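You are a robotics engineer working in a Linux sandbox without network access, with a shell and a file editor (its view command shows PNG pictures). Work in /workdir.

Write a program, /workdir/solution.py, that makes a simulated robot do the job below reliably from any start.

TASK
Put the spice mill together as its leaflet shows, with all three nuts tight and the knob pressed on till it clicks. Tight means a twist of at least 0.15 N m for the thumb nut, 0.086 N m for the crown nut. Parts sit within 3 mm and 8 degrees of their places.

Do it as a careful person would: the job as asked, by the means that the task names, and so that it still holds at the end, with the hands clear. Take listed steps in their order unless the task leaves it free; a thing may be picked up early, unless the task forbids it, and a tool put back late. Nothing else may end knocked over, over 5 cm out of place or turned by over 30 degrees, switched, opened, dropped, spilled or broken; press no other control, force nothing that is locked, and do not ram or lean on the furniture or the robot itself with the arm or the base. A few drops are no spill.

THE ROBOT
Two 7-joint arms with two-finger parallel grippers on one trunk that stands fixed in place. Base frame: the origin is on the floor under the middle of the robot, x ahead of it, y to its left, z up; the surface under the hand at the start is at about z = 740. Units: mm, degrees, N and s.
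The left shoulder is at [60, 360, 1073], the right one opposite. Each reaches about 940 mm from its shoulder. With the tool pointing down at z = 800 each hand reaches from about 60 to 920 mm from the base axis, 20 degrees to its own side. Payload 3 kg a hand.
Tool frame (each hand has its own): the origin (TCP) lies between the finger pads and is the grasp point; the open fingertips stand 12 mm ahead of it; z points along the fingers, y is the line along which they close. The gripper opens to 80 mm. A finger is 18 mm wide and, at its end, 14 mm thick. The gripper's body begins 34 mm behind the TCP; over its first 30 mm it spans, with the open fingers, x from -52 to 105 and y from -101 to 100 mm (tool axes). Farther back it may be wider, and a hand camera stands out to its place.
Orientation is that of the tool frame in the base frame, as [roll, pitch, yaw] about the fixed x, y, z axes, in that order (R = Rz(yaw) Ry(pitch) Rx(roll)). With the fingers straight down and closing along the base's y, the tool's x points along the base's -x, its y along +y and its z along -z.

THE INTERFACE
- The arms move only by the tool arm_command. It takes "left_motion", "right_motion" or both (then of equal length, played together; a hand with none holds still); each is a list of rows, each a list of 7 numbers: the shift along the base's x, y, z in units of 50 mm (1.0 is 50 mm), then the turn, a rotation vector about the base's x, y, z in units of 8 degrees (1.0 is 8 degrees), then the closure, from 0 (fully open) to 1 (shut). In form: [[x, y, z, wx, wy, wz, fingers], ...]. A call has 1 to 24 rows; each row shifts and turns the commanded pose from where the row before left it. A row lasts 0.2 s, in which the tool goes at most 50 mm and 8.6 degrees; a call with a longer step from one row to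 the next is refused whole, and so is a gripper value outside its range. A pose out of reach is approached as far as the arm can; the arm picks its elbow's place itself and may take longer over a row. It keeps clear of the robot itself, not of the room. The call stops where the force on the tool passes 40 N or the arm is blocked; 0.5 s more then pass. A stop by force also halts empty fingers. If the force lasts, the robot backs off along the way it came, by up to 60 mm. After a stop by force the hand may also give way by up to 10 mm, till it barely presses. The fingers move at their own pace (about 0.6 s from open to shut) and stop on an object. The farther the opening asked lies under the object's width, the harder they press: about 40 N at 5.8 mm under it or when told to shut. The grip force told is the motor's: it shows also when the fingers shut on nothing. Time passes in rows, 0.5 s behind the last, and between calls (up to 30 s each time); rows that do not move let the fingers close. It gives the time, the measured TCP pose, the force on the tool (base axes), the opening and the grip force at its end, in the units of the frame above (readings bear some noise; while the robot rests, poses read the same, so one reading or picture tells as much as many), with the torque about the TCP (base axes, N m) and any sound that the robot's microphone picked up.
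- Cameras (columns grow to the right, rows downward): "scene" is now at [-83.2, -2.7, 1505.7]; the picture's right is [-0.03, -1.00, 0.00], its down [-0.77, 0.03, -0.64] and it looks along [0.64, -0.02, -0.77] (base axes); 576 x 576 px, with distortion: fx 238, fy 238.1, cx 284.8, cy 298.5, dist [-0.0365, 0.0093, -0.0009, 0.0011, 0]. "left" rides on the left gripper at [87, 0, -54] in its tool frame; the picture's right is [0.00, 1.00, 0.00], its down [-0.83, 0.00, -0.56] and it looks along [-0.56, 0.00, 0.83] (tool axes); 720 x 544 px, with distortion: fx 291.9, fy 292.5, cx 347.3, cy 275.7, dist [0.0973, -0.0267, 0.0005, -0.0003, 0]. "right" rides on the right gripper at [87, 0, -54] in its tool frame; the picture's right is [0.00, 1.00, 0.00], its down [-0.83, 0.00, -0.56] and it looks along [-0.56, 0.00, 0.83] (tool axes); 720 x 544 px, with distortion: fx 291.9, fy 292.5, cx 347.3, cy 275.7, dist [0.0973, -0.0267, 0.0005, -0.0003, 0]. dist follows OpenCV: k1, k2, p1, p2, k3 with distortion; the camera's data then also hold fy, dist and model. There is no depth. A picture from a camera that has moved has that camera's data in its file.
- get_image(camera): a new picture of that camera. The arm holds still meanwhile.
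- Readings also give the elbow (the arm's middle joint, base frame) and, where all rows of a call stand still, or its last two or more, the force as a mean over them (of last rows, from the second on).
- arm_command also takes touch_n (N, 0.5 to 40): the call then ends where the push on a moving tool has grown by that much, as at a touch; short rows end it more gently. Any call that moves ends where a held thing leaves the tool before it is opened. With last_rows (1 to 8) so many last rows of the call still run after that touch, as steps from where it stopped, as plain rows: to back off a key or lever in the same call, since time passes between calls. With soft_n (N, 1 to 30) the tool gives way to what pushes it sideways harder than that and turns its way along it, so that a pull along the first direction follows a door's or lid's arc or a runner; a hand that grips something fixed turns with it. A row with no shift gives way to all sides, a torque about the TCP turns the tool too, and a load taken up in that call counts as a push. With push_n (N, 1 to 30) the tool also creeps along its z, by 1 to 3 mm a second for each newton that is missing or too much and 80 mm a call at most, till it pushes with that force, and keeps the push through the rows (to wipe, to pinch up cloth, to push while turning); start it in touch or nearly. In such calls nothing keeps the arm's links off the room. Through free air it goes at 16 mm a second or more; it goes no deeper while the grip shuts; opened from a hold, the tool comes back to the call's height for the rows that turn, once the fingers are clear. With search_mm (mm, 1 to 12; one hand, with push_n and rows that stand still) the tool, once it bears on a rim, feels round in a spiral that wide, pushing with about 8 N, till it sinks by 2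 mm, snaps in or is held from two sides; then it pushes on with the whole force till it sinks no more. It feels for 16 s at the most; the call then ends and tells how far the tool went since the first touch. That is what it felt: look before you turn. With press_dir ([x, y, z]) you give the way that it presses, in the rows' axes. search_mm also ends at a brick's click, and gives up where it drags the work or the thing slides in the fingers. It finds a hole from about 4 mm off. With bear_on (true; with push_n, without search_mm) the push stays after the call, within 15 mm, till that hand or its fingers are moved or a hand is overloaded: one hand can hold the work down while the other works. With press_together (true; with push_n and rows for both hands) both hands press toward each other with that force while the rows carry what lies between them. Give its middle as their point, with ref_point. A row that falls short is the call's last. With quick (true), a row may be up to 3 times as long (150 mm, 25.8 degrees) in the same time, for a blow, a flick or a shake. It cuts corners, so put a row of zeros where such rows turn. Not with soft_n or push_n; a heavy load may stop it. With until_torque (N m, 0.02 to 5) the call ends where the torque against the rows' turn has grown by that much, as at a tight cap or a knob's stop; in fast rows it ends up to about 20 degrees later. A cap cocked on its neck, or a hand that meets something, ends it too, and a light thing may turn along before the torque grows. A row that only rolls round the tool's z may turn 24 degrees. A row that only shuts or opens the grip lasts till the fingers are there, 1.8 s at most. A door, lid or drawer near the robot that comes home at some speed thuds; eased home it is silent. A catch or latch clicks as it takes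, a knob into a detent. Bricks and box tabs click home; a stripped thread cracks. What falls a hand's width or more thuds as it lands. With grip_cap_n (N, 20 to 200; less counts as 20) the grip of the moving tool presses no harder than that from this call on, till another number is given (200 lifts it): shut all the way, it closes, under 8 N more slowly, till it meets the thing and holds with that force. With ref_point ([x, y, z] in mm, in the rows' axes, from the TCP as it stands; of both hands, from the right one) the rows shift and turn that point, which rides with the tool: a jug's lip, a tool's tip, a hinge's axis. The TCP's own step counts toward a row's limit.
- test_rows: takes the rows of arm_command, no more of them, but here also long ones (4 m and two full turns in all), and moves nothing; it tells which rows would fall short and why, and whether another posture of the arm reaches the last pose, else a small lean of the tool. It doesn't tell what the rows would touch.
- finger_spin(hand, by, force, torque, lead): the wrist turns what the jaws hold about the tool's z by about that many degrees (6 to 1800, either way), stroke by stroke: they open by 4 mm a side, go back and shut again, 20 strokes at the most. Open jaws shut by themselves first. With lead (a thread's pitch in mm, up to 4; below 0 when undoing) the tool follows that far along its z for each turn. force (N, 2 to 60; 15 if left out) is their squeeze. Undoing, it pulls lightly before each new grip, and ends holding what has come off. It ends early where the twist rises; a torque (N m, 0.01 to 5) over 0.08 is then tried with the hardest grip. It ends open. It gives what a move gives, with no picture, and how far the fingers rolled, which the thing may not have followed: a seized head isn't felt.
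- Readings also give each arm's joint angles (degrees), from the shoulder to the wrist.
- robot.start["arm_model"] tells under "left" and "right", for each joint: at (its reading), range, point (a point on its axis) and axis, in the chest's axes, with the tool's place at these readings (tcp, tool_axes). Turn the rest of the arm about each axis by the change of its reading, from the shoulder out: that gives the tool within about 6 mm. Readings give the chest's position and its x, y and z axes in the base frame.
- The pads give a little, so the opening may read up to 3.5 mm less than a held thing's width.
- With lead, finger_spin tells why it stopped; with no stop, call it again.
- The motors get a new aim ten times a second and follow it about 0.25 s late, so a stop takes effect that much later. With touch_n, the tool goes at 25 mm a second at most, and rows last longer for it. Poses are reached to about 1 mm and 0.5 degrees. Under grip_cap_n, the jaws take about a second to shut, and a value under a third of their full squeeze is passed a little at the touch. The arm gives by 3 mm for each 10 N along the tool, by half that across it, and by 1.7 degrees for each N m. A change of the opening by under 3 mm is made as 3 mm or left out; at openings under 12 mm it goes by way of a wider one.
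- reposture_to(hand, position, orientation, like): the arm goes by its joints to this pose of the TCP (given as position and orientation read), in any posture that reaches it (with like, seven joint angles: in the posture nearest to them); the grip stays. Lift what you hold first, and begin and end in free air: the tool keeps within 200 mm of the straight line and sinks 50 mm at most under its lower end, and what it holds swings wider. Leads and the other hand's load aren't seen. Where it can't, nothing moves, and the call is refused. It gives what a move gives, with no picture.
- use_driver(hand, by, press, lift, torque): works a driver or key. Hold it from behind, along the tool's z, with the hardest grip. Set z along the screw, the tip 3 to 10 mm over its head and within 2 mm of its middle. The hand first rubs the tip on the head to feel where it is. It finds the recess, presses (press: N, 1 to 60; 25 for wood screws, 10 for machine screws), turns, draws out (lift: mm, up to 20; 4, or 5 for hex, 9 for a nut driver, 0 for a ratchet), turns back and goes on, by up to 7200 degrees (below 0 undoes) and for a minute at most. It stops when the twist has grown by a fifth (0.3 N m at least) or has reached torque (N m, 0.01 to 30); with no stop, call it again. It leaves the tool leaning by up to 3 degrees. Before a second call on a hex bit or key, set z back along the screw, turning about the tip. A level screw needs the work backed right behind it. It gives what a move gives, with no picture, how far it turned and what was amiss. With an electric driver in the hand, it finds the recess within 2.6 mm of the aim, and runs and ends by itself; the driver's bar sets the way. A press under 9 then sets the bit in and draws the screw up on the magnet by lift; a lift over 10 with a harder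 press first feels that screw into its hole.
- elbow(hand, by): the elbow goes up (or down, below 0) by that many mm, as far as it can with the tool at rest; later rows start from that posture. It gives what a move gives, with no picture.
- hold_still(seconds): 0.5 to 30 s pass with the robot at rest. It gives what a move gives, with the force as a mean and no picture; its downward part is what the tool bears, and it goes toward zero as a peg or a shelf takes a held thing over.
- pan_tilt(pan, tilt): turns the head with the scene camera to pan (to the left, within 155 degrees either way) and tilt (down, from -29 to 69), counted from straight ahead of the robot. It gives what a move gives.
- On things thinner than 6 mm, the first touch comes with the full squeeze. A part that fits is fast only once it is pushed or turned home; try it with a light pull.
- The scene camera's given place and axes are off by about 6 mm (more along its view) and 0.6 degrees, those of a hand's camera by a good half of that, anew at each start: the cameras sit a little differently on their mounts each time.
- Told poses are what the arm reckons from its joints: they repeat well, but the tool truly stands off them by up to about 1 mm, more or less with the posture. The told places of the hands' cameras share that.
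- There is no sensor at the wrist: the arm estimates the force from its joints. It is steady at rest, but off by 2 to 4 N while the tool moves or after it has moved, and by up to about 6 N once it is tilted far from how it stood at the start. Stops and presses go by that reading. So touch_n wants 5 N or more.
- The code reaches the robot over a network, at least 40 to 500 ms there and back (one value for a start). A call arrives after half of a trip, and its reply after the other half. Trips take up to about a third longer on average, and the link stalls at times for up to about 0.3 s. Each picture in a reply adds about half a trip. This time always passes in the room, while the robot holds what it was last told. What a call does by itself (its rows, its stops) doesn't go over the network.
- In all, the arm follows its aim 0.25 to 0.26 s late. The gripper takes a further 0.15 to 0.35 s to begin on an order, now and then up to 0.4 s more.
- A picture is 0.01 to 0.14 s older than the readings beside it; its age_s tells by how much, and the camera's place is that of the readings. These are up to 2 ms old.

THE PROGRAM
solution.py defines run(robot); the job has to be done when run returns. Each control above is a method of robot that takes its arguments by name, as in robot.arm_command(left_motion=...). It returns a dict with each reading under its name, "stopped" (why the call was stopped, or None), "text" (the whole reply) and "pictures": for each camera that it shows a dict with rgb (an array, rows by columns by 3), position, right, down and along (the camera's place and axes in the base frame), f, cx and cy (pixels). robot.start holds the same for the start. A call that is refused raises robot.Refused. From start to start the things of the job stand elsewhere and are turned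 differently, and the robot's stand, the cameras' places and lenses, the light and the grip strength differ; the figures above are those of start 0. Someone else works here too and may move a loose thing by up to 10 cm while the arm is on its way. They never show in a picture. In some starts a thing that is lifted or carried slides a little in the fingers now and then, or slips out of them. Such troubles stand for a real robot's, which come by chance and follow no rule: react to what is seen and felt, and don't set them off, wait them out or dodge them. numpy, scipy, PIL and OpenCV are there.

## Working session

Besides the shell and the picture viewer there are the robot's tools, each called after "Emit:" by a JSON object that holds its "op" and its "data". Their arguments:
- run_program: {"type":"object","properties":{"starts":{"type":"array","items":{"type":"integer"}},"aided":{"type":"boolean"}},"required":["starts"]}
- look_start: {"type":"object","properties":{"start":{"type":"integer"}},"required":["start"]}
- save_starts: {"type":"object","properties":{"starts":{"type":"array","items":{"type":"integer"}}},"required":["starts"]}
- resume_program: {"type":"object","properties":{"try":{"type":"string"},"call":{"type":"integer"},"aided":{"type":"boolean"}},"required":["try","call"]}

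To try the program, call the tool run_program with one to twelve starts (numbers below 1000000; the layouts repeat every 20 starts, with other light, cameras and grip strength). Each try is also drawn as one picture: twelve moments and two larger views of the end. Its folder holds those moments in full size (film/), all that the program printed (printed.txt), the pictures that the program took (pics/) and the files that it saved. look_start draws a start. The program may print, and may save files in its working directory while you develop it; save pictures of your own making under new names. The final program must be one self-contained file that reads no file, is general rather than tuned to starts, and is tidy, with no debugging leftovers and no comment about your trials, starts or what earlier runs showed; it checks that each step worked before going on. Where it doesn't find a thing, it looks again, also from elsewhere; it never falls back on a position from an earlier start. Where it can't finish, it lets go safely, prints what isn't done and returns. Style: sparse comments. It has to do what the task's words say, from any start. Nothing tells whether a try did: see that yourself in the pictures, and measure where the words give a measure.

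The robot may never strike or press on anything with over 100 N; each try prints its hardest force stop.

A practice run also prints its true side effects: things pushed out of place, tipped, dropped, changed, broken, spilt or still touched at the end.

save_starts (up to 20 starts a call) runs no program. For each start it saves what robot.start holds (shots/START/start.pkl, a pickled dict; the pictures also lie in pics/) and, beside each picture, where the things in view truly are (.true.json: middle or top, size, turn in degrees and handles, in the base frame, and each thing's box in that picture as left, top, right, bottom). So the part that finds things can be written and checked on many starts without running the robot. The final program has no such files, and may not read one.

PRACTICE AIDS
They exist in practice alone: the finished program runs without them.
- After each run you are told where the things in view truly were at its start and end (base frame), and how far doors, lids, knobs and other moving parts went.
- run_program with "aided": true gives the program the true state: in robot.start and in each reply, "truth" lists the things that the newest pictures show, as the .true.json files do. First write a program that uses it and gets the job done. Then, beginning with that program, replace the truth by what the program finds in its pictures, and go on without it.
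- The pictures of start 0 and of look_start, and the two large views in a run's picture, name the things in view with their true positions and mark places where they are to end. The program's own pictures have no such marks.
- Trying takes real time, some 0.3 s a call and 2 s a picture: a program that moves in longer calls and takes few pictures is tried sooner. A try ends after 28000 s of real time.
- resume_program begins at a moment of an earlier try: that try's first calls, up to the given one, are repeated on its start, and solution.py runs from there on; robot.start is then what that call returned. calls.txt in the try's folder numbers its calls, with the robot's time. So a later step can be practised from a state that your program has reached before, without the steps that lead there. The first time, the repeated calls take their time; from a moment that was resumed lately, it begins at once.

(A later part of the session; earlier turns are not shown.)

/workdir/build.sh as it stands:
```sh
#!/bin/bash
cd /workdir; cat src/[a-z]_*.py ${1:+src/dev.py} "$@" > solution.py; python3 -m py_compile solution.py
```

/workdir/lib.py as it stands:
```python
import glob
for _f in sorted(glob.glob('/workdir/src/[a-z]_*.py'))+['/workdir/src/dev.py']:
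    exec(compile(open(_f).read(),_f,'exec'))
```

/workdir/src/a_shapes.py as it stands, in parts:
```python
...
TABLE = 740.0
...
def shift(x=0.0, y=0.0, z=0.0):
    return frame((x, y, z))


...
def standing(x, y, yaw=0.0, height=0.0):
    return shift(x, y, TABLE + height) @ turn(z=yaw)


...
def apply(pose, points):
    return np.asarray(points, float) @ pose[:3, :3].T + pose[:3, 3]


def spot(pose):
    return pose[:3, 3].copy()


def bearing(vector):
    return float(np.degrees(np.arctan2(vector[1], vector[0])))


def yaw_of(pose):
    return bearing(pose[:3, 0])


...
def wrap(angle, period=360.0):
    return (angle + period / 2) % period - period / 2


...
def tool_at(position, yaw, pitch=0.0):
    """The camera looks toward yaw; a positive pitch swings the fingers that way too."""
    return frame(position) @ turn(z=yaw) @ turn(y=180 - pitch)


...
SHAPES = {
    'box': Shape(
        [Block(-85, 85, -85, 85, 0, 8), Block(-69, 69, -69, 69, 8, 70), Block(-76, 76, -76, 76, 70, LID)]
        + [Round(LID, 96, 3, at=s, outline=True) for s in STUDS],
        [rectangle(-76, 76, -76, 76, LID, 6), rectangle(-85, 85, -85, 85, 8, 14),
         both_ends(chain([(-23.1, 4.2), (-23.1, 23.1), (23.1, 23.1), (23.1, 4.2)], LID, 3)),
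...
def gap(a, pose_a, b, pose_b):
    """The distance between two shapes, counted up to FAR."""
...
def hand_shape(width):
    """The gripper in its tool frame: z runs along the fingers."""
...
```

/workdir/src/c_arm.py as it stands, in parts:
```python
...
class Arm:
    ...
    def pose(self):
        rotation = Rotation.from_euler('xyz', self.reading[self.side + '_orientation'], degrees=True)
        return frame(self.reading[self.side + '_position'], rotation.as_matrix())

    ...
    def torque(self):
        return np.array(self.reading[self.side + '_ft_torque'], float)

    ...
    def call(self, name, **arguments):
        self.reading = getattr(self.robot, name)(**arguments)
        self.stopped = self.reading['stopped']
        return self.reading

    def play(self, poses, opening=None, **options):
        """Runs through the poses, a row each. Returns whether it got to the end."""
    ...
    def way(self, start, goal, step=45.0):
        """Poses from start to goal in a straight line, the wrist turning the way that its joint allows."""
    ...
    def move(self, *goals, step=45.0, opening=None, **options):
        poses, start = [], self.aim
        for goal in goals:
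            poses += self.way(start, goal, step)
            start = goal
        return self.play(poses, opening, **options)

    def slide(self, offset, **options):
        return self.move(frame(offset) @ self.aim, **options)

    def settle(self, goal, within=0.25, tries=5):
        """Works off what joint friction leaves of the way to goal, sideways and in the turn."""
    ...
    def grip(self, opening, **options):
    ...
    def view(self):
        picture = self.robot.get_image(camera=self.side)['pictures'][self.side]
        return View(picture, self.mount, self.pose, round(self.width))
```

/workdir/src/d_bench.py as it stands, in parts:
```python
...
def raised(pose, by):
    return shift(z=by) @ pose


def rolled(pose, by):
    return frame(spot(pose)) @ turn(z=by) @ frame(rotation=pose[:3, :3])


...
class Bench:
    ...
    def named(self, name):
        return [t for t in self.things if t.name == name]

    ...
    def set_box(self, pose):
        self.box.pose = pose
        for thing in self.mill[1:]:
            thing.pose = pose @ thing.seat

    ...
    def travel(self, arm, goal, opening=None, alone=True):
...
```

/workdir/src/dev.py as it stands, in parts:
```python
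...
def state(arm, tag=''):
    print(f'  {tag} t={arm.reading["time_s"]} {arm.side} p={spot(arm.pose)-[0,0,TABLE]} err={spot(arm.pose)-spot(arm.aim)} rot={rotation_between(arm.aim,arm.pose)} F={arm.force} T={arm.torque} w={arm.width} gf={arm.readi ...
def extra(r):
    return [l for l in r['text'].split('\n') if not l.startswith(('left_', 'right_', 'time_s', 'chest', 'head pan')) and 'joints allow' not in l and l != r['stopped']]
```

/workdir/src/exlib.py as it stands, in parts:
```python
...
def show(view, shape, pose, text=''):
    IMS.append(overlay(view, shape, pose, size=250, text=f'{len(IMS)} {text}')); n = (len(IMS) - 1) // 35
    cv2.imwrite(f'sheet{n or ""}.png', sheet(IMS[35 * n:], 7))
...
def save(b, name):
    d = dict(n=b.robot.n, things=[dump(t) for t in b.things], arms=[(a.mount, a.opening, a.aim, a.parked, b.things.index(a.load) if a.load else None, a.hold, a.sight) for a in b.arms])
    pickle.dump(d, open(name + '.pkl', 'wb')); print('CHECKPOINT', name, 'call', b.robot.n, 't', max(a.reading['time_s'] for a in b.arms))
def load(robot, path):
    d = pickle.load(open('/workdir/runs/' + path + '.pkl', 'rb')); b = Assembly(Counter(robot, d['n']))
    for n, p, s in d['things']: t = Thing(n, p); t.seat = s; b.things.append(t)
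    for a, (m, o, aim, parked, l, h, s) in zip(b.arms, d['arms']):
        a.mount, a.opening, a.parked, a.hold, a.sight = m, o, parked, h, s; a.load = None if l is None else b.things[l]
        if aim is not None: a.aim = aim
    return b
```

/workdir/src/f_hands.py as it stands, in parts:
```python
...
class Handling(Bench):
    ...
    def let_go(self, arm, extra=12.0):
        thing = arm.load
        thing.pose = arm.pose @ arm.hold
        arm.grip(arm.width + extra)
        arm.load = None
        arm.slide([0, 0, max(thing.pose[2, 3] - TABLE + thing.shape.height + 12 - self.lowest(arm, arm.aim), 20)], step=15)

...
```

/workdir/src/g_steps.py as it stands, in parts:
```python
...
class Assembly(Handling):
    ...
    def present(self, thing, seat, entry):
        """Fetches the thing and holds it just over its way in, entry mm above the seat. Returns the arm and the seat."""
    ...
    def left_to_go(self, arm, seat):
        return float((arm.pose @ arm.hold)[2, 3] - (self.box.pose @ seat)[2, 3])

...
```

View /workdir/runs/020_start1/sheet.png

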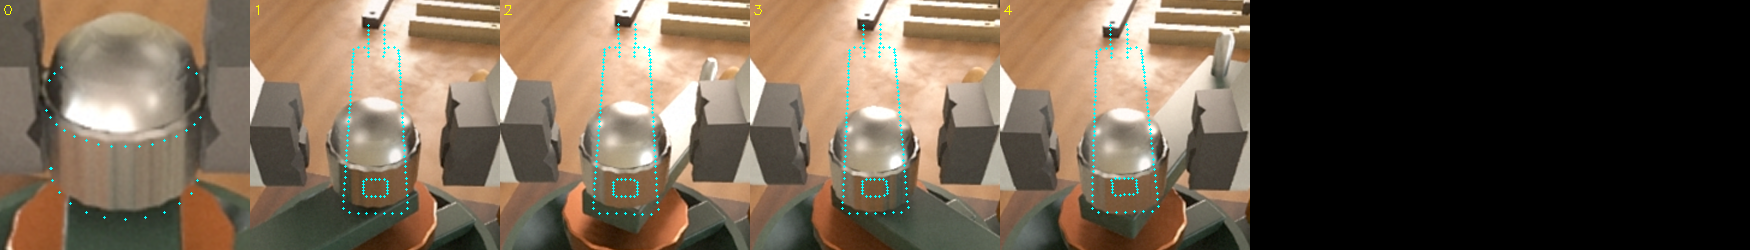

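View /workdir/runs/020_start1/film.png

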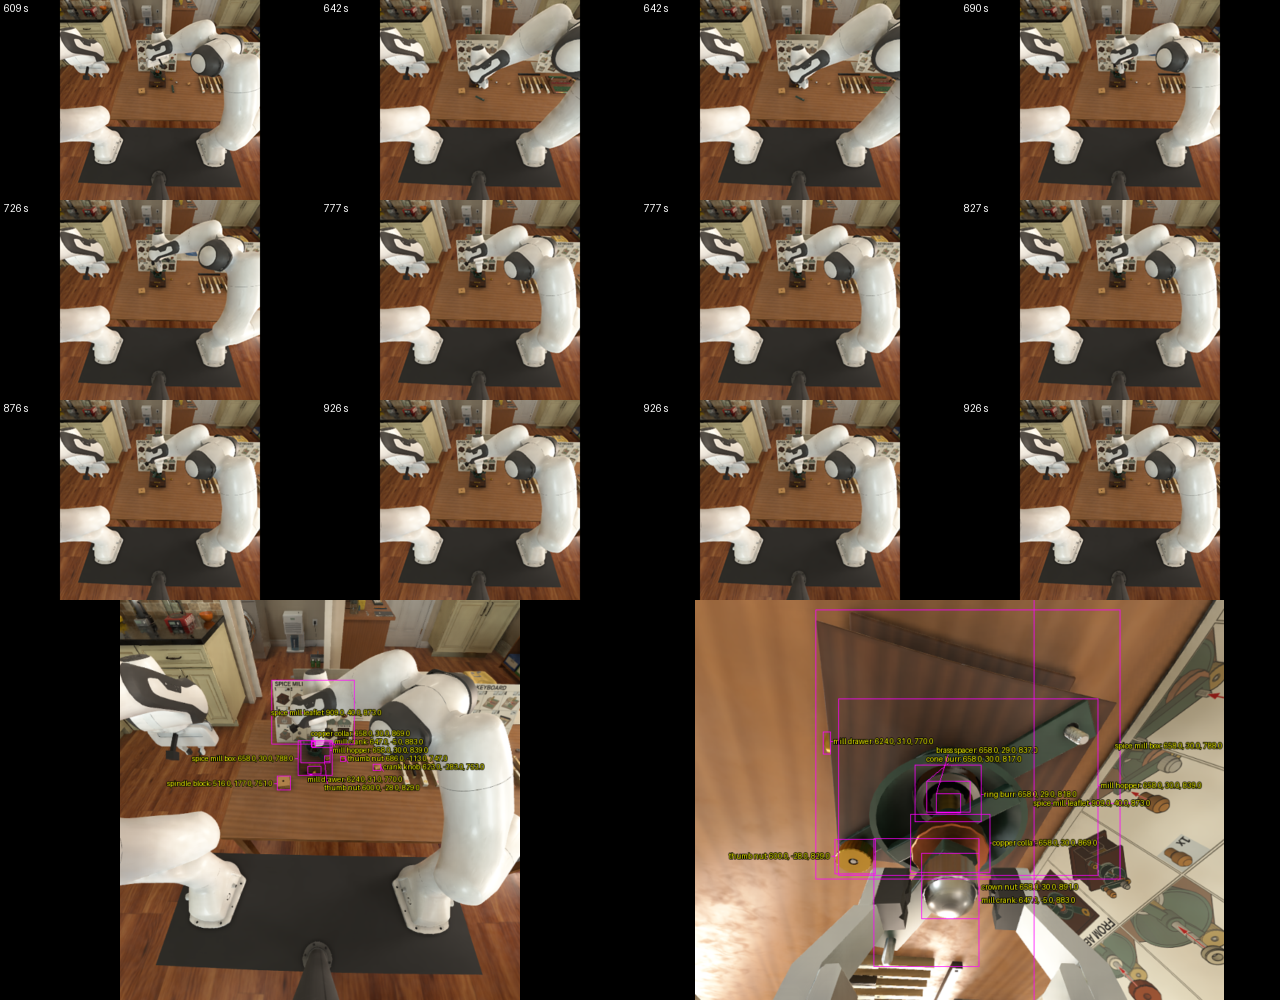

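```bash
cd /workdir; cat src/ex6.py src/ex7.py; cut -c1-250 runs/017_start1/printed.txt | tail -45; tail -50 runs/017_start1/calls.txt | cut -c1-200
```

```text
def run(robot):
    L, R, T = setup(robot, '/workdir/runs/007_start1/c1.pkl')
    a = R
    d = look2(a, 'drawer', T['drawer'], -20, 110, at=(0, 35, 0))
    grip = pick(a, 'drawer', d, tool_at([0, 15, 27], 90), 78)
    grip = inhand(a, 'drawer', grip, pivot=(0, 15, 27))
    box = T['box']
    pre = lambda y, z: box @ shift(0, y, z) @ inverse(grip)
    over(a, pre(-69 - 100 - 22, 90))
    v = a.view(); v.hiders.append((SHAPES['drawer'], a.pose @ grip)); show(v, 'box', box); print(fmt(refine([v], SHAPES['box'], box, (20, 20, .01, .01, .01, 20))[0]))
    grip = inhand(a, 'drawer', grip, pivot=(0, 15, 27))
    a.move(pre(-69 - 100 - 22, 10.5), step=20); a.settle(pre(-69 - 100 - 22, 10.5)); state(a, 'before')
    a.move(pre(-69 - 100 - 4, 10.5), step=10); a.settle(pre(-69 - 100 - 4, 10.5)); state(a, 'mouth')
    a.move(pre(-69 - 48, 10.5), touch_n=7); state(a, 'in')
    a.move(pre(-69 - 48, 8.5), touch_n=7); state(a, 'set')
    a.grip(78); a.slide([0, 0, 30]); 
    push = lambda y, z=30: box @ tool_at([0, y, z], 90)
    a.move(push(-69 - 48 - 29 - 9 - 10, 65), opening=0); a.move(push(-69 - 48 - 29 - 9 - 10, 36)); state(a, 'behind')
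    a.move(push(-69 - 29 - 9 - 3, 36), touch_n=8); state(a, 'pushed')
    a.move(push(-69 - 29 - 9 + 1, 36), touch_n=8); state(a, 'pushed')
    a.move(push(-69 - 29 - 9 - 25, 36), push(-69 - 29 - 9 - 90, 130), opening=60)
    v = a.view(); v.hiders.append((SHAPES['box'], box)); show(v, 'drawer', box @ shift(0, -69, 8))
    park(R); T['drawer'] = box @ shift(0, -69, 8)
    a = L
    b = look2(a, 'block', T['block'], -10, 150, hiders=[(SHAPES['spindle'], T['spindle'])])
    s = look2(a, 'spindle', b @ shift(z=6), -10, 130, hiders=[(SHAPES['block'], b)], zs=.01)
    grip = pick(a, 'spindle', s, tool_at([0, 0, 75], 90), 30, 40)
    grip = inhand(a, 'spindle', grip, pivot=(0, 0, 75))
    box = lookbox(a, box, 0, 190, [])
    grip = inhand(a, 'spindle', grip, pivot=(0, 0, 75))
    pre = lambda z: box @ shift(0, 0, z) @ inverse(grip)
    a.move(pre(67), step=20); a.settle(pre(67)); state(a, 'above')
    v = a.view(); show(v, 'spindle', a.pose @ grip); show(v, 'box', box)
    T['box'] = box; T['grip'] = grip; save(L, R, T, 'c2')
    a.move(pre(48), touch_n=7); state(a, 'in')
    a.grip(30); a.slide([0, 0, 50]); 
    s = look2(a, 'spindle', box @ shift(z=48), 0, 175, hiders=[(SHAPES['box'], box)], zs=1)
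    save(L, R, T, 'c3')
def run(robot):
    L, R, T = setup(robot, '/workdir/runs/010_start1/c3.pkl')
    a = L; box = T['box']
    p = look2(a, 'cone', T['cone'], 0, 70)
    grip = pick(a, 'cone', frame(spot(p)), tool_at([0, 0, 14], 0), 50)
    grip = inhand(a, 'cone', grip, pivot=(0, 0, 10))
    box, tip = lookspindle(a, box, 0, 190, [(SHAPES['cone'], grip, 0)])
    thread(a, 'cone', grip, box, tip, 107)
    a.grip(45); state(a, 'released'); show(a.view(), 'cone', box @ shift(z=66)); a.slide([0, 0, 70])
    save(L, R, T, 'c4')
    p = look2(a, 'ring', T['ring'], -30, 110)
    grip = pick(a, 'ring', p, tool_at([0, 0, 20], 180), 65)
    grip = inhand(a, 'ring', grip, pivot=(0, 0, 10))
    box, tip = lookspindle(a, box, -90, 190, [(SHAPES['ring'], grip, 0), (SHAPES['cone'], box @ shift(z=66), 1)])
    grip = inhand(a, 'ring', grip, pivot=(0, 0, 10))
    goal = box @ shift(z=100) @ turn(z=180) @ inverse(grip)
    a.move(goal, touch_n=6); a.settle(goal); state(a, 'ring low'); show(a.view(), 'ring', a.pose @ grip)
    T['box'] = box; T['grip'] = grip; save(L, R, T, 'c5')
    a.grip(55); state(a, 'released'); show(a.view(), 'ring', box @ shift(z=70)); a.slide([0, 0, 70])
    save(L, R, T, 'c6')
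1 yaw -49.7 z 87.4 [ 0.1  -0.7   0.55] [-2.    0.9   0.23] [ 0.52 -1.16  0.03] [-6.2  4.8  1. ] -0.19 -0.17 22.8 17.5  []
2 yaw -49.8 z 87.2 [ 0.4  -1.5   0.53] [-1.5  0.6  0.3] [ 1.32 -1.52 -0.06] [-5.   0.4 -1.3] -0.13 -0.07 22.8 17.9  []
3 yaw -50.0 z 86.9 [ 0.9 -1.3  0.2] [-0.3  -0.7   0.18] [ 1.92 -1.76 -0.19] [-5.8  0.3 -2.5] -0.09 -0.11 22.8 18.1  []
4 yaw -50.4 z 86.6 [ 1.9  -0.7   0.88] [ 1.8  -0.9   0.76] [ 2.04 -1.48 -0.26] [ 0.2 -0.8 -1.7] -0.02 -0.02 22.8 16.7  []
5 yaw -50.1 z 86.3 [ 1.7  -0.7   0.76] [ 1.3  -0.7   0.64] [ 1.32 -1.12 -0.57] [-0.2 -0.3 -0.3] -0.07 -0.19 22.8 17.5  []
6 yaw -49.8 z 86.1 [ 1.7  -0.1   0.54] [ 2.   -0.8   0.32] [ 0.8  -0.84 -0.82] [ 2.7 -0.7 -1.8] -0.07 -0.08 22.8 18.3  []
7 yaw -50.2 z 85.8 [1.1  0.   0.92] [ 2.   -0.6   0.79] [ 0.   -0.52 -0.95] [ 3.3  0.2 -0.6] 0.02 -0.14 22.8 17.4  []
8 yaw -49.9 z 85.5 [0.2  0.4  0.89] [ 1.4  -1.    1.07] [-0.8  -0.28 -1.27] [ 3.8 -1.4 -0.8] -0.14 -0.05 22.8 15.7  []
9 yaw -50.2 z 85.2 [-0.4   1.1   1.37] [ 1.   -0.7   1.45] [-1.36  0.12 -1.7 ] [ 7.2 -1.3 -1.9] -0.1 -0.13 22.8 18.0  []
10 yaw -50.0 z 84.9 [-1.    1.4   1.05] [ 0.7  -0.5   0.73] [-1.76  0.4  -2.29] [ 7.7  0.  -0.6] -0.06 0.01 22.8 17.5  []
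11 yaw -50.3 z 84.7 [-1.8   1.1   0.53] [-0.6  -0.4   0.71] [-2.04  0.6  -2.58] [ 4.2 -0.7  0.1] -0.04 -0.07 22.8 17.1  []
12 yaw -49.8 z 84.4 [-1.7   1.5   0.21] [-0.3  -0.6   0.18] [-1.8   0.76 -2.86] [ 4.4 -2.6 -1.3] -0.1 -0.07 22.8 17.4  []
13 yaw -50.5 z 84.1 [-1.8   1.6   0.68] [ 0.4  -0.5   0.26] [-1.68  1.   -2.94] [ 2.8 -5.3 -3.2] -0.09 -0.01 22.8 17.3  []
14 yaw -49.7 z 83.8 [-1.9   1.8   1.16] [ 0.2  -0.5   1.34] [-1.84  1.2  -3.05] [ 3.  -3.1 -0.3] -0.09 -0.04 22.8 18.0  []
15 yaw -50.0 z 83.6 [-2.    2.    0.44] [ 0.4  -0.5   0.32] [-1.92  1.4  -3.58] [ 5.3 -3.8 -1.2] 0.01 -0.08 22.8 17.3  []
16 yaw -50.0 z 83.3 [-2.1   2.    1.02] [ 0.1 -0.3  0.9] [-2.08  1.6  -3.71] [ 2.6 -4.1  0. ] -0.15 -0.05 22.8 16.9  []
17 yaw -50.0 z 83.0 [-2.7  2.5  0.8] [-0.1  -0.3   0.67] [-2.12  1.72 -4.07] [ 5.9 -2.6 -2.9] -0.09 -0.14 22.8 17.7  []
18 yaw -50.4 z 82.7 [-2.9   2.5   0.87] [-0.7  -0.2   0.85] [-2.08  1.84 -4.34] [ 1.9 -2.3 -1.7] -0.07 -0.02 22.8 17.6  []
19 yaw -49.5 z 82.4 [-3.    2.2   0.25] [-0.8  -0.2  -0.07] [-1.8   1.92 -4.69] [-0.4 -6.8 -1. ] -0.14 0.01 22.8 15.8  []
CHECKPOINT near call 307 t 476.7
20 yaw -50.4 z 82.2 [-3.1   2.5   1.03] [-0.3  -0.1   1.01] [-1.48  2.   -4.66] [-2.2 -6.9  0.3] -0.09 -0.13 22.8 17.3  []
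21 yaw -50.1 z 81.9 [-2.7   2.7   0.11] [-0.1  -0.2   0.39] [-1.36  2.04 -5.07] [-0.8 -3.7 -0.6] -0.08 -0.19 22.8 18.1  []
22 yaw -50.1 z 81.6 [-2.7   2.6   0.89] [ 0.2  -0.3   0.66] [-1.32  2.12 -5.22] [ 2.7 -6.4 -1.3] -0.03 0.03 22.8 17.3  []
23 yaw -49.3 z 81.3 [-2.6   3.1   1.06] [ 0.7  -0.3   0.84] [-1.4   2.24 -5.49] [ 0.1 -4.2 -1.7] 0.03 0.04 22.8 18.5  []
24 yaw 36.0 z 81.3 [-2.7   3.2   0.74] [-2.    2.9   0.88] [-2.    2.9   0.88] [-1.6 -2.3 -1.8] -0.19 0.11 23.6 14.6 stopped in row 3 (right hand): the torque grew by the amount []
  regrip t=508.2 right p=[597.3 -26.1 100.1] err=[-1.5  -0.24 -0.05] rot=[-0.13  0.39 -0.59] F=[-2.4 -0.5 -0.2] T=[ 0.15  0.05 -0.19] w=23.5 gf=17.1 stop=None []
    46.6 -0.15 23.1 []
    43.4 -0.03 23.0 []
    40.8 0.1 22.8 []
    38.1 0.25 22.8 []
    34.9 0.17 23.0 []
  regrip t=515.6 right p=[598.4 -26.5  99.2] err=[-1.32  0.   -0.84] rot=[-0.19 -0.12 -0.48] F=[-1.6 -0.3  0.2] T=[-0.06  0.3  -0.03] w=23.6 gf=30.0 stop=None []
    46.6 -0.11 23.3 []
    43.3 -0.16 23.0 []
    40.6 -0.12 22.6 []
    37.9 0.37 22.6 []
    35.1 0.29 22.6 []
  regrip t=523.5 right p=[599.3 -26.9 100.2] err=[-0.9   0.16 -0.05] rot=[-0.11  0.09 -0.88] F=[-5.  -1.7 -0.9] T=[ 0.28 -0.2  -0.09] w=23.6 gf=29.8 stop=None []
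    46.4 -0.02 23.5 []
    43.6 -0.07 23.1 []
    40.2 -0.21 22.8 []
    37.7 0.04 22.6 []
    35.2 0.28 22.6 []
0 nut thumb nut [599.36 -27.05 81.19 yaw -89.71 tilt 0.00] d=[-0.55  0.06  0.46] r=[ 0. -0.  0.] s=0.58
CHECKPOINT spun call 339 t 531.4
290 422.7 s arm_command
291 424.6 s arm_command
292 428.4 s arm_command
293 431.1 s arm_command
294 435.4 s arm_command
295 438.0 s arm_command
296 441.6 s arm_command
297 444.3 s arm_command
298 448.4 s arm_command
299 450.2 s arm_command
300 454.5 s arm_command
301 457.6 s arm_command
302 461.6 s arm_command
303 463.8 s arm_command
304 467.7 s arm_command
305 470.1 s arm_command
306 474.0 s arm_command
307 476.7 s arm_command
308 480.5 s arm_command
309 482.8 s arm_command
310 486.8 s arm_command
311 488.6 s arm_command
312 492.5 s arm_command
313 494.4 s arm_command
314 498.4 s arm_command
315 500.2 s arm_command
316 504.1 s arm_command
317 505.2 s arm_command
318 508.2 s arm_command
319 509.0 s arm_command
320 510.1 s arm_command
321 510.9 s arm_command
322 511.8 s arm_command
323 512.6 s arm_command
324 515.6 s arm_command
325 516.4 s arm_command
326 517.3 s arm_command
327 518.1 s arm_command
328 519.0 s arm_command
329 520.0 s arm_command
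330 523.5 s arm_command
331 524.3 s arm_command
332 525.1 s arm_command
333 526.0 s arm_command
334 526.8 s arm_command
335 527.6 s arm_command
336 529.1 s arm_command
337 529.9 s arm_command
338 530.1 s get_image
339 531.4 s arm_command
```

```bash
cd /workdir && cat > t3.py <<'EOF'
from lib import *
box=standing(600,0,-90)
for pitch in (50,60,70,80):
    for r in (78,):
        f=box@tool_at([r,0,138],180,pitch)
        print(pitch,r,'low',apply(f,hand_shape(20).skin)[:,2].min()-TABLE, gap(hand_shape(60),f,SHAPES['box'],box),[round(gap(hand_shape(20),f,hand_shape(30),box@tool_at([0,0,156],a)),1) for a in (0,30,40,50,60,75,90)])
EOF
python3 t3.py
```

```text
50 78 low 83.9461289121798 30.0 [23.9, 22.5, 16.9, 10.6, 2.7, -16.2, -17.6]
60 78 low 66.23720558371167 30.0 [30.0, 30.0, 23.2, 17.6, 8.6, -10.9, -12.3]
70 78 low 50.70875844985653 30.0 [30.0, 30.0, 30.0, 23.8, 14.4, -1.5, -0.7]
80 78 low 37.83261151900285 30.0 [30.0, 30.0, 30.0, 30.0, 20.2, 8.2, 10.1]
```

```bash
cd /workdir && cat > src/ex11.py <<'EOF'
def run(robot):
    b = load(robot, '020_start1/found'); t0 = time.time()
    left, right = b.arms; nut = right.load; box = b.box.pose
    b.let_go(right); nut.seat = shift(z=145.5); nut.pose = box @ nut.seat
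    right.slide([0, 0, 30])
    fork = box @ tool_at([78, 0, 138], 180, 65)
    before = fork @ shift(z=-45)
    right.opening = 66
    route = b.route(right, before); poses = []; s = right.aim
    for g in route + [fork]: poses += right.way(s, g); s = g
    b.travel(right, before, 66); state(right, 'before'); print(right.reading['right_joint angles'], right.reading['right_elbow'])
    right.move(fork, touch_n=10); right.settle(fork); right.grip(20.5); state(right, 'fork')
    show(right.view(), SHAPES['crank'], box @ shift(z=133))
    arm = left; arc = 45; z = 145.5
    tool = lambda z, yaw: box @ tool_at([0, 0, z + 12 + 3], yaw)
    b.travel(arm, raised(tool(z, 0), 40), 36, alone=False); state(arm, 'over')
    show(arm.view(), nut.shape, nut.pose)
    arm.move(tool(z, 0), touch_n=10); arm.settle(tool(z, 0)); state(arm, 'down')
    save(b, 'fork')
    yaw = lambda: wrap(bearing(arm.pose[:3, 1]) - 90 - yaw_of(box))
    def regrip(**o):
        first = raised(arm.aim, tool(z, 0)[2, 3] - arm.aim[2, 3]); y = yaw()
        poses = [arm.aim, first] + [rolled(first, (arc - y) * s) for s in np.arange(1, 5) / 4]; poses.append(poses[-1])
        rows = arm.rows(arm.aim, poses)
        for r in rows[:-1]: r[6] = 1 - 31 / 80
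        rows[-1][6] = 1
        arm.call('arm_command', left_motion=rows, **o); arm.aim = poses[-1]; arm.opening = 0
    for k in range(34):
        regrip(grip_cap_n=20); t1 = arm.torque; e0 = spot(arm.pose) - spot(tool(z, 0)); x0 = extra(arm.reading)
        arm.play([rolled(arm.aim, -2 * arc * s) for s in np.arange(1, 6) / 5], until_torque=0.2)
        z = max(z - 0.8 * (arc - yaw()) / 360, 141)
        print(k, arm.reading['time_s'], 'yaw', round(yaw(), 1), 'z', round(z, 1), e0, spot(arm.pose) - spot(tool(z, 0)), spot(arm.aim) - spot(tool(z, 0)), arm.force, t1[2], arm.torque[2], arm.width, 'RF', arm.reading['right_contact_force'], (arm.stopped or '')[:60], x0[1:], extra(arm.reading)[1:])
        if k == 14: save(b, 'near')
        if arm.stopped and z < 143: break
    for cap in (20, 200):
        regrip(grip_cap_n=cap); state(arm, 'regrip')
        for i in range(8):
            arm.play([rolled(arm.aim, -3)]); print('   ', round(yaw(), 1), arm.torque[2], arm.width, arm.reading['right_contact_force'], extra(arm.reading)[1:])
    arm.grip(34); show(arm.view(), nut.shape, box @ shift(z=141)); arm.slide([0, 0, 80])
    right.grip(40); right.move(before); 
    save(b, 'spun')
EOF
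./build.sh src/exlib.py src/ex11.py
```

```text
(no output)
```

Emit:
{"op": "resume_program", "data": {"try": "020_start1", "call": 480}}

```text
start 1: the program ran to its end; ended at 895 s after 82 calls; force stops 0; side effects: none; picture: runs/021_start1/film.png
truly, at the start (base frame, mm): spice mill box middle [659.0, 31.0, 788.0], turned -90.0 degrees; mill drawer middle [722.0, -292.0, 760.0], turned 179.0 degrees; mill spindle middle [516.0, 177.0, 798.0], turned -80.0 degrees; cone burr middle [418.0, 260.0, 750.0], turned -86.0 degrees; ring burr middle [688.0, 185.0, 748.0], turned -155.0 degrees; brass spacer middle [472.0, -27.0, 750.0], turned -97.0 degrees; mill hopper middle [698.0, 337.0, 761.0], turned -98.0 degrees; nylon washer middle [744.0, -98.0, 742.0], turned 147.0 degrees; copper collar middle [427.0, -102.0, 744.0], turned -162.0 degrees; mill crank middle [559.0, -123.0, 750.0], turned -176.0 degrees; thumb nut middle [538.0, -68.0, 747.0], turned 145.0 degrees; thumb nut middle [686.0, -113.0, 747.0], turned 161.0 degrees; crown nut middle [643.0, -163.0, 749.0], turned 8.0 degrees; crank knob middle [623.0, -283.0, 753.0], turned 119.0 degrees; spindle block middle [516.0, 177.0, 751.0], turned -80.0 degrees; spice mill leaflet middle [909.0, 40.0, 873.0], turned -90.0 degrees
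truly, at the end (base frame, mm): spice mill box middle [658.0, 30.0, 788.0], turned -90.0 degrees; mill drawer middle [624.0, 31.0, 770.0], turned -90.0 degrees; cone burr middle [658.0, 30.0, 817.0], turned -95.0 degrees; ring burr middle [658.0, 29.0, 818.0], turned -91.0 degrees; brass spacer middle [658.0, 29.0, 837.0], turned -140.0 degrees; mill hopper middle [658.0, 30.0, 839.0], turned -90.0 degrees; nylon washer middle [658.0, 30.0, 863.0], turned 27.0 degrees; copper collar middle [658.0, 30.0, 870.0], turned 161.0 degrees; mill crank middle [657.0, -7.0, 881.0], turned -91.0 degrees; thumb nut middle [600.0, -28.0, 829.0], turned 149.0 degrees; thumb nut middle [686.0, -113.0, 747.0], turned 161.0 degrees; crown nut middle [658.0, 30.0, 892.0], turned 109.0 degrees; crank knob middle [623.0, -283.0, 753.0], turned 119.0 degrees; spice mill leaflet middle [909.0, 40.0, 873.0], turned -90.0 degrees; spindle block middle [516.0, 177.0, 751.0], turned -80.0 degrees; orange dot key middle [620.0, -415.0, 749.0], turned -90.0 degrees
9]  [] []
11 822.7 yaw -44.7 z 143.3 [ 0.63 -0.37  0.42] [ 0.13 -0.07  0.42] [-0.17 -0.57  0.2 ] [ 0.  -1.6 -0.9] -0.01 0.14 20.9 RF [-1.5, -2.9, 1.4]  [] []
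12 828.3 yaw -45.5 z 143.1 [ 0.53 -0.17  0.32] [ 0.13 -0.07  0.42] [-0.17 -0.57  0.2 ] [-0.6 -1.9 -2.1] 0.02 0.05 20.9 RF [-1.6, -2.4, 0.9]  [] []
13 833.5 yaw -44.9 z 142.9 [ 0.33 -0.07  0.42] [-0.37 -0.37  0.22] [-0.17 -0.57  0.2 ] [-0.6 -1.4 -1.7] 0.12 0.17 20.9 RF [-1.6, -2.6, 0.9]  [] []
14 839.0 yaw -45.0 z 142.7 [ 0.33 -0.37 -0.08] [ 0.03  0.13 -0.08] [-0.17 -0.57  0.2 ] [-0.5 -2.2 -1.5] 0.03 -0.09 20.9 RF [-0.2, -3.0, 0.9]  [] []
CHECKPOINT near call 527 t 839.0
15 844.5 yaw -44.6 z 142.5 [ 0.13 -0.37 -0.18] [-0.17 -0.27 -0.08] [-0.17 -0.57  0.2 ] [-1.1 -2.1 -2. ] 0.03 0.06 20.9 RF [-1.7, -3.2, 1.0]  [] []
16 850.2 yaw -45.3 z 142.3 [ 0.13 -0.07 -0.58] [ 0.13 -0.17 -0.28] [-0.17 -0.57  0.2 ] [-1.1 -0.5 -0.6] 0.16 0.05 20.9 RF [-2.4, -2.2, 0.2]  [] []
17 856.7 yaw -45.2 z 142.1 [0.03 0.03 1.12] [-0.47 -0.17  1.22] [-0.17 -0.57  0.2 ] [-0.6 -0.9  1.5] -0.01 0.12 20.9 RF [-1.9, -2.8, -0.7]  [] []
18 862.3 yaw -44.6 z 141.9 [ 0.13 -0.27 -0.18] [-0.17 -0.27 -0.18] [-0.17 -0.57  0.2 ] [-0.8 -0.9 -1.7] 0.03 0.06 20.9 RF [-1.4, -2.2, 1.0]  [] []
19 868.1 yaw -44.2 z 141.7 [ 0.23 -0.67  0.32] [-0.27 -0.37  0.32] [-0.27 -0.37  0.32] [-0.8 -1.  -1.2] 0.01 0.05 20.9 RF [-0.9, -1.1, 0.4] stopped in row 5 (left hand): the torque grew by the amount  [] []
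  regrip t=871.5 left p=[657.4  29.1 156. ] err=[ 0.3  -0.1  -0.08] rot=[ 0.21  0.21 -0.2 ] F=[-0.9 -0.6 -0.7] T=[-0.01 -0.14  0.13] w=20.9 gf=17.5 stop=None ['stops so far: 1, the hardest at 40 N']
    41.6 0.08 20.9 [-1.1, -1.0, 0.1] []
    39.1 0.08 20.9 [-1.1, -1.0, 0.1] []
    35.9 -0.02 20.9 [-1.1, -1.0, 0.2] []
    32.6 -0.01 20.9 [-1.2, -0.9, 0.1] []
    29.8 0.11 20.9 [-1.2, -1.0, 0.2] []
    26.7 0.11 20.9 [-1.2, -0.9, 0.2] []
    24.0 0.14 20.9 [-1.3, -1.0, 0.2] []
    20.8 0.12 20.9 [-1.2, -0.9, 0.1] []
  regrip t=881.5 left p=[657.   29.6 156.1] err=[-0.1   0.4   0.02] rot=[-0.14 -0.14  0.01] F=[-0.5 -0.8 -2. ] T=[ 0.05 -0.18  0.04] w=22.3 gf=29.6 stop=None ['stops so far: 1, the hardest at 40 N']
    41.9 0.02 22.3 [-1.2, -1.0, 0.3] []
    39.1 0.01 22.3 [-1.1, -1.0, 0.3] []
    36.0 0.16 22.3 [-1.2, -0.9, 0.2] []
    33.3 0.17 22.3 [-1.3, -1.0, 0.3] []
    30.1 0.18 22.3 [-1.3, -1.0, 0.3] []
    27.1 0.18 22.3 [-1.4, -1.0, 0.3] []
    23.9 0.12 22.3 [-1.4, -1.0, 0.3] []
    21.0 0.07 22.3 [-1.4, -1.0, 0.3] []
CHECKPOINT spun call 562 t 894.5
```

```bash
cd /workdir && head -20 runs/021_start1/printed.txt | cut -c1-260
```

```text
  before t=743.9 right p=[656.2 -88.8 156.4] err=[-0.33  0.41  0.03] rot=[ 0.1 -0.   0. ] F=[ 0.6 -2.3  1.2] T=[0.07 0.04 0.15] w=66.1 gf=0.2 stop=None ['stops so far: 1, the hardest at 40 N']
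[-26.6, 43.3, 44.8, 109.8, 58.6, 42.6, -130.0] [318.0, -424.1, 1263.0]
  fork t=748.6 right p=[656.9 -48.4 137. ] err=[ 0.08  0.03 -0.35] rot=[-0.1   0.08 -0.02] F=[-1.  -1.8  1.8] T=[-0.01 -0.22 -0.02] w=20.6 gf=0.0 stop=None ['stops so far: 1, the hardest at 40 N']
  over t=752.5 left p=[656.2  29.3 200. ] err=[-1.17 -0.27  0.15] rot=[ 0.3 -0.   0.3] F=[ 0.5 -1.7 -0.4] T=[0.06 0.03 0.13] w=35.9 gf=0.1 stop=None ['stops so far: 1, the hardest at 40 N']
  down t=760.1 left p=[657.5  29.2 160.3] err=[-1.02  0.32  0.42] rot=[0.32 0.17 0.35] F=[-2.3 -1.5 -1. ] T=[ 0.09 -0.21  0.1 ] w=35.9 gf=0.0 stop=None ['stops so far: 1, the hardest at 40 N']
CHECKPOINT fork call 497 t 760.1
0 764.8 yaw 15.0 z 145.4 [ 0.33 -0.57 -0.05] [ 0.23 -0.77  0.02] [ 0.23 -0.77  0.02] [ 0.1 -2.1 -1.4] -0.05 0.14 22.4 RF [-1.0, -1.7, 0.0] stopped in row 3 (left hand): the torque grew by the amount  [] []
1 769.9 yaw -45.1 z 145.2 [ 0.33 -0.47  0.32] [-0.07 -0.47  0.42] [ 0.23 -0.77  0.2 ] [ 0.2 -0.9 -1.2] 0.03 0.08 21.6 RF [-1.5, -1.7, 0.6]  [] []
2 775.6 yaw -44.9 z 145.0 [-0.07 -0.27 -0.08] [-0.27 -0.37  0.02] [ 0.23 -0.77  0.2 ] [-1.7 -2.  -1. ] 0.0 0.03 20.9 RF [-1.5, -1.3, 1.4]  [] []
3 780.7 yaw -1.2 z 144.9 [ 0.03 -0.37  0.02] [-0.17 -0.57  0.12] [-0.17 -0.57  0.12] [-1.8  0.2 -0.7] -0.06 0.06 20.9 RF [-1.3, -1.5, 1.7] stopped in row 4 (left hand): the torque grew by the amount  [] []
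4 785.5 yaw -45.1 z 144.7 [ 0.03 -0.17  0.42] [-0.27  0.03  0.52] [-0.17 -0.57  0.2 ] [-1.  -0.2 -0.7] 0.17 0.07 20.9 RF [-1.5, -1.8, 1.7]  [] []
5 790.8 yaw -45.1 z 144.5 [ 0.03 -0.37  0.02] [-0.07 -0.07 -0.18] [-0.17 -0.57  0.2 ] [ 0.1 -1.4  0.4] 0.08 -0.04 20.9 RF [-1.6, -1.6, 1.9]  [] []
6 795.9 yaw -45.2 z 144.3 [ 0.43 -0.27 -0.18] [-0.27 -0.47 -0.18] [-0.17 -0.57  0.2 ] [-1.2  0.4 -0.9] 0.14 -0.04 20.9 RF [-0.6, -1.4, 1.6]  [] []
7 801.2 yaw -45.1 z 144.1 [ 0.33 -0.37 -0.18] [-0.27 -0.17 -0.18] [-0.17 -0.57  0.2 ] [ 0.1 -1.3  0. ] 0.04 0.05 20.9 RF [-1.3, -1.6, 1.0]  [] []
8 806.3 yaw -44.9 z 143.9 [ 0.23 -0.27 -0.28] [-0.47 -0.17 -0.38] [-0.17 -0.57  0.2 ] [ 0.  -1.1 -1.8] 0.11 0.17 20.9 RF [-0.9, -1.2, 2.4]  [] []
9 812.0 yaw -45.2 z 143.7 [-0.07 -0.07 -0.18] [-0.37  0.23 -0.08] [-0.17 -0.57  0.2 ] [ 0.  -0.3 -1.3] 0.01 -0.01 20.9 RF [-1.9, -1.6, 2.2]  [] []
10 816.8 yaw -44.9 z 143.5 [ 0.53 -0.17 -0.08] [ 0.03 -0.07  0.02] [-0.17 -0.57  0.2 ] [-1.1 -0.8 -0.6] 0.02 0.02 20.9 RF [-1.9, -1.8, 1.9]  [] []
11 822.7 yaw -44.7 z 143.3 [ 0.63 -0.37  0.42] [ 0.13 -0.07  0.42] [-0.17 -0.57  0.2 ] [ 0.  -1.6 -0.9] -0.01 0.14 20.9 RF [-1.5, -2.9, 1.4]  [] []
12 828.3 yaw -45.5 z 143.1 [ 0.53 -0.17  0.32] [ 0.13 -0.07  0.42] [-0.17 -0.57  0.2 ] [-0.6 -1.9 -2.1] 0.02 0.05 20.9 RF [-1.6, -2.4, 0.9]  [] []
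13 833.5 yaw -44.9 z 142.9 [ 0.33 -0.07  0.42] [-0.37 -0.37  0.22] [-0.17 -0.57  0.2 ] [-0.6 -1.4 -1.7] 0.12 0.17 20.9 RF [-1.6, -2.6, 0.9]  [] []
```

View /workdir/runs/021_start1/film.png

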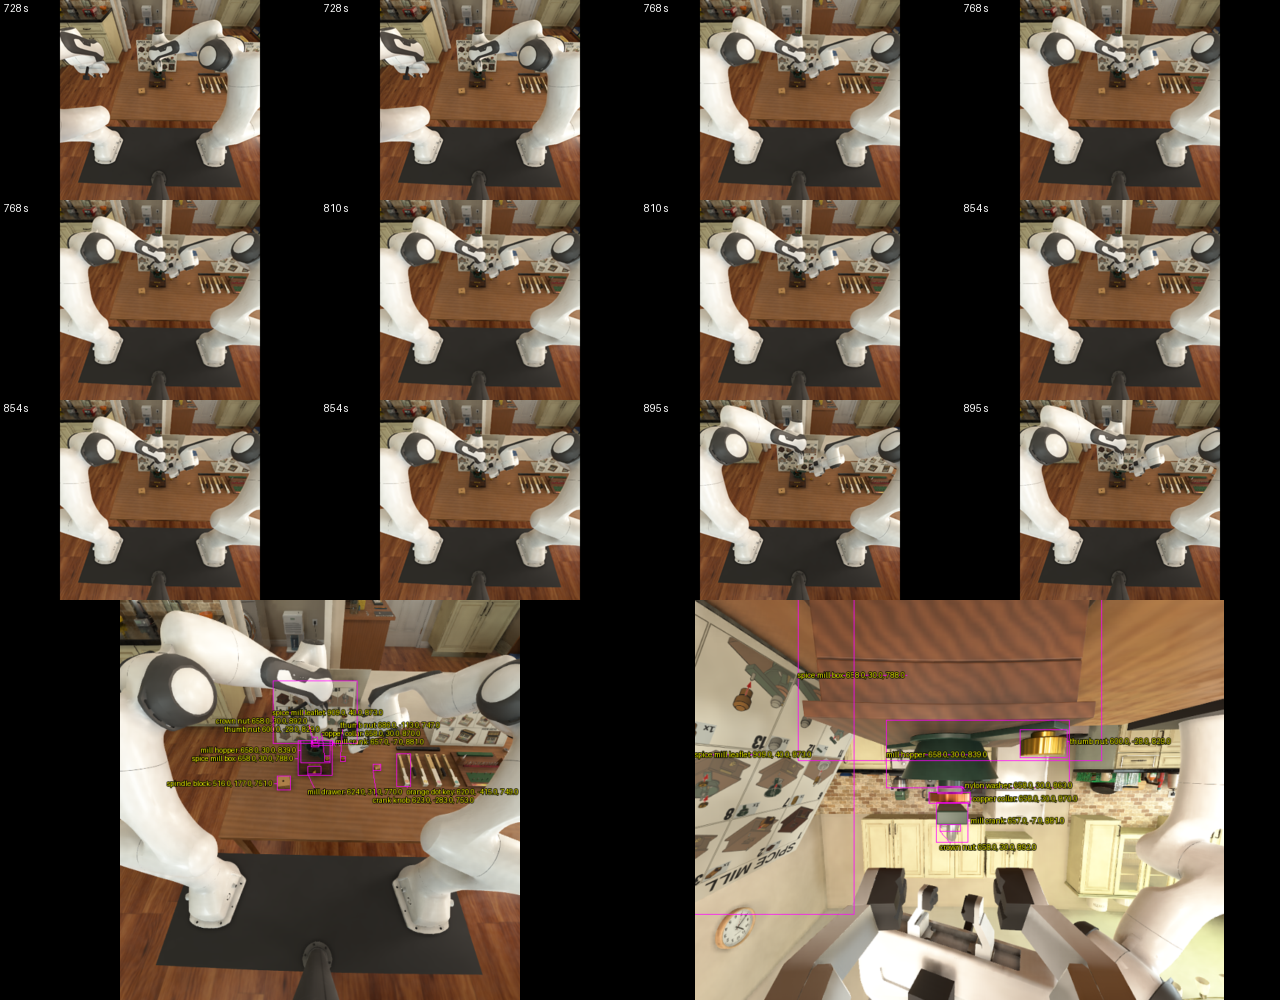

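```bash
cd /workdir; cat > src/ex12.py <<'EOF'
def run(robot):
    b = load(robot, '021_start1/near'); t0 = time.time()
    left, right = b.arms; nut = b.named('crown nut')[0]; box = b.box.pose
    fork = box @ tool_at([78, 0, 138], 180, 65)
    before = fork @ shift(z=-45)
    arm = left; arc = 45; z = 142.7
    tool = lambda z, yaw: box @ tool_at([0, 0, z + 12 + 3], yaw)
    yaw = lambda: wrap(bearing(arm.pose[:3, 1]) - 90 - yaw_of(box))
    def regrip(**o):
        first = raised(arm.aim, tool(z, 0)[2, 3] - arm.aim[2, 3]); y = yaw()
        poses = [arm.aim, first] + [rolled(first, (arc - y) * s) for s in np.arange(1, 5) / 4]; poses.append(poses[-1])
        rows = arm.rows(arm.aim, poses)
        for r in rows[:-1]: r[6] = 1 - 31 / 80
        rows[-1][6] = 1
        arm.call('arm_command', left_motion=rows, **o); arm.aim = poses[-1]; arm.opening = 0
    n = 0
    for k in range(24):
        regrip(grip_cap_n=20); t1 = arm.torque; e0 = spot(arm.pose) - spot(tool(z, 0)); x0 = extra(arm.reading); f0 = arm.reading['right_contact_force']
        arm.play([rolled(arm.aim, -2 * arc * s) for s in np.arange(1, 6) / 5], until_torque=0.28)
        z = max(z - 0.8 * (arc - yaw()) / 360, 141.3)
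        print(k, 'yaw', round(yaw(), 1), 'z', round(z, 1), arm.force, t1[2], arm.torque[2], arm.width, 'RF', f0, arm.reading['right_contact_force'], arm.reading['right_position'], (arm.stopped or '')[:60], x0[1:], extra(arm.reading)[1:])
        n = n + 1 if arm.stopped else 0
        if n == 3: break
    for cap in (20, 200):
        regrip(grip_cap_n=cap); state(arm, 'regrip')
        for i in range(10):
            arm.play([rolled(arm.aim, -3)]); print('   ', round(yaw(), 1), arm.torque[2], arm.width, arm.reading['right_contact_force'], arm.reading['right_position'], extra(arm.reading)[1:])
    arm.grip(34); show(arm.view(), nut.shape, box @ shift(z=141)); arm.slide([0, 0, 80])
    right.grip(40); right.move(before); show(right.view(), nut.shape, box @ shift(z=141))
    crank = b.named('crank')[0]; crank.seat = shift(z=133.5); nut.seat = shift(z=141.5); b.set_box(box)
    save(b, 'spun')
    knob = b.named('knob')[0]
    seat = shift(72, 0, 141.5)
    arm, seat = b.present(knob, seat, 14); save(b, 'knob')
    arm.slide([0, 0, -17], touch_n=6); state(arm, 'touch %.1f' % b.left_to_go(arm, seat)); show(arm.view(), knob.shape, arm.pose @ arm.hold)
    arm.play([arm.aim] * 3, push_n=6, search_mm=3); state(arm, 'search %.1f' % b.left_to_go(arm, seat))
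    save(b, 'knob2')
    for f in (12, 20, 30):
        arm.play([arm.aim] * 10, push_n=f); state(arm, 'push %.1f' % b.left_to_go(arm, seat)); show(arm.view(), knob.shape, arm.pose @ arm.hold)
    b.let_go(arm); show(arm.view(), knob.shape, box @ seat)
EOF
./build.sh src/exlib.py src/ex12.py
```

```text
(no output)
```

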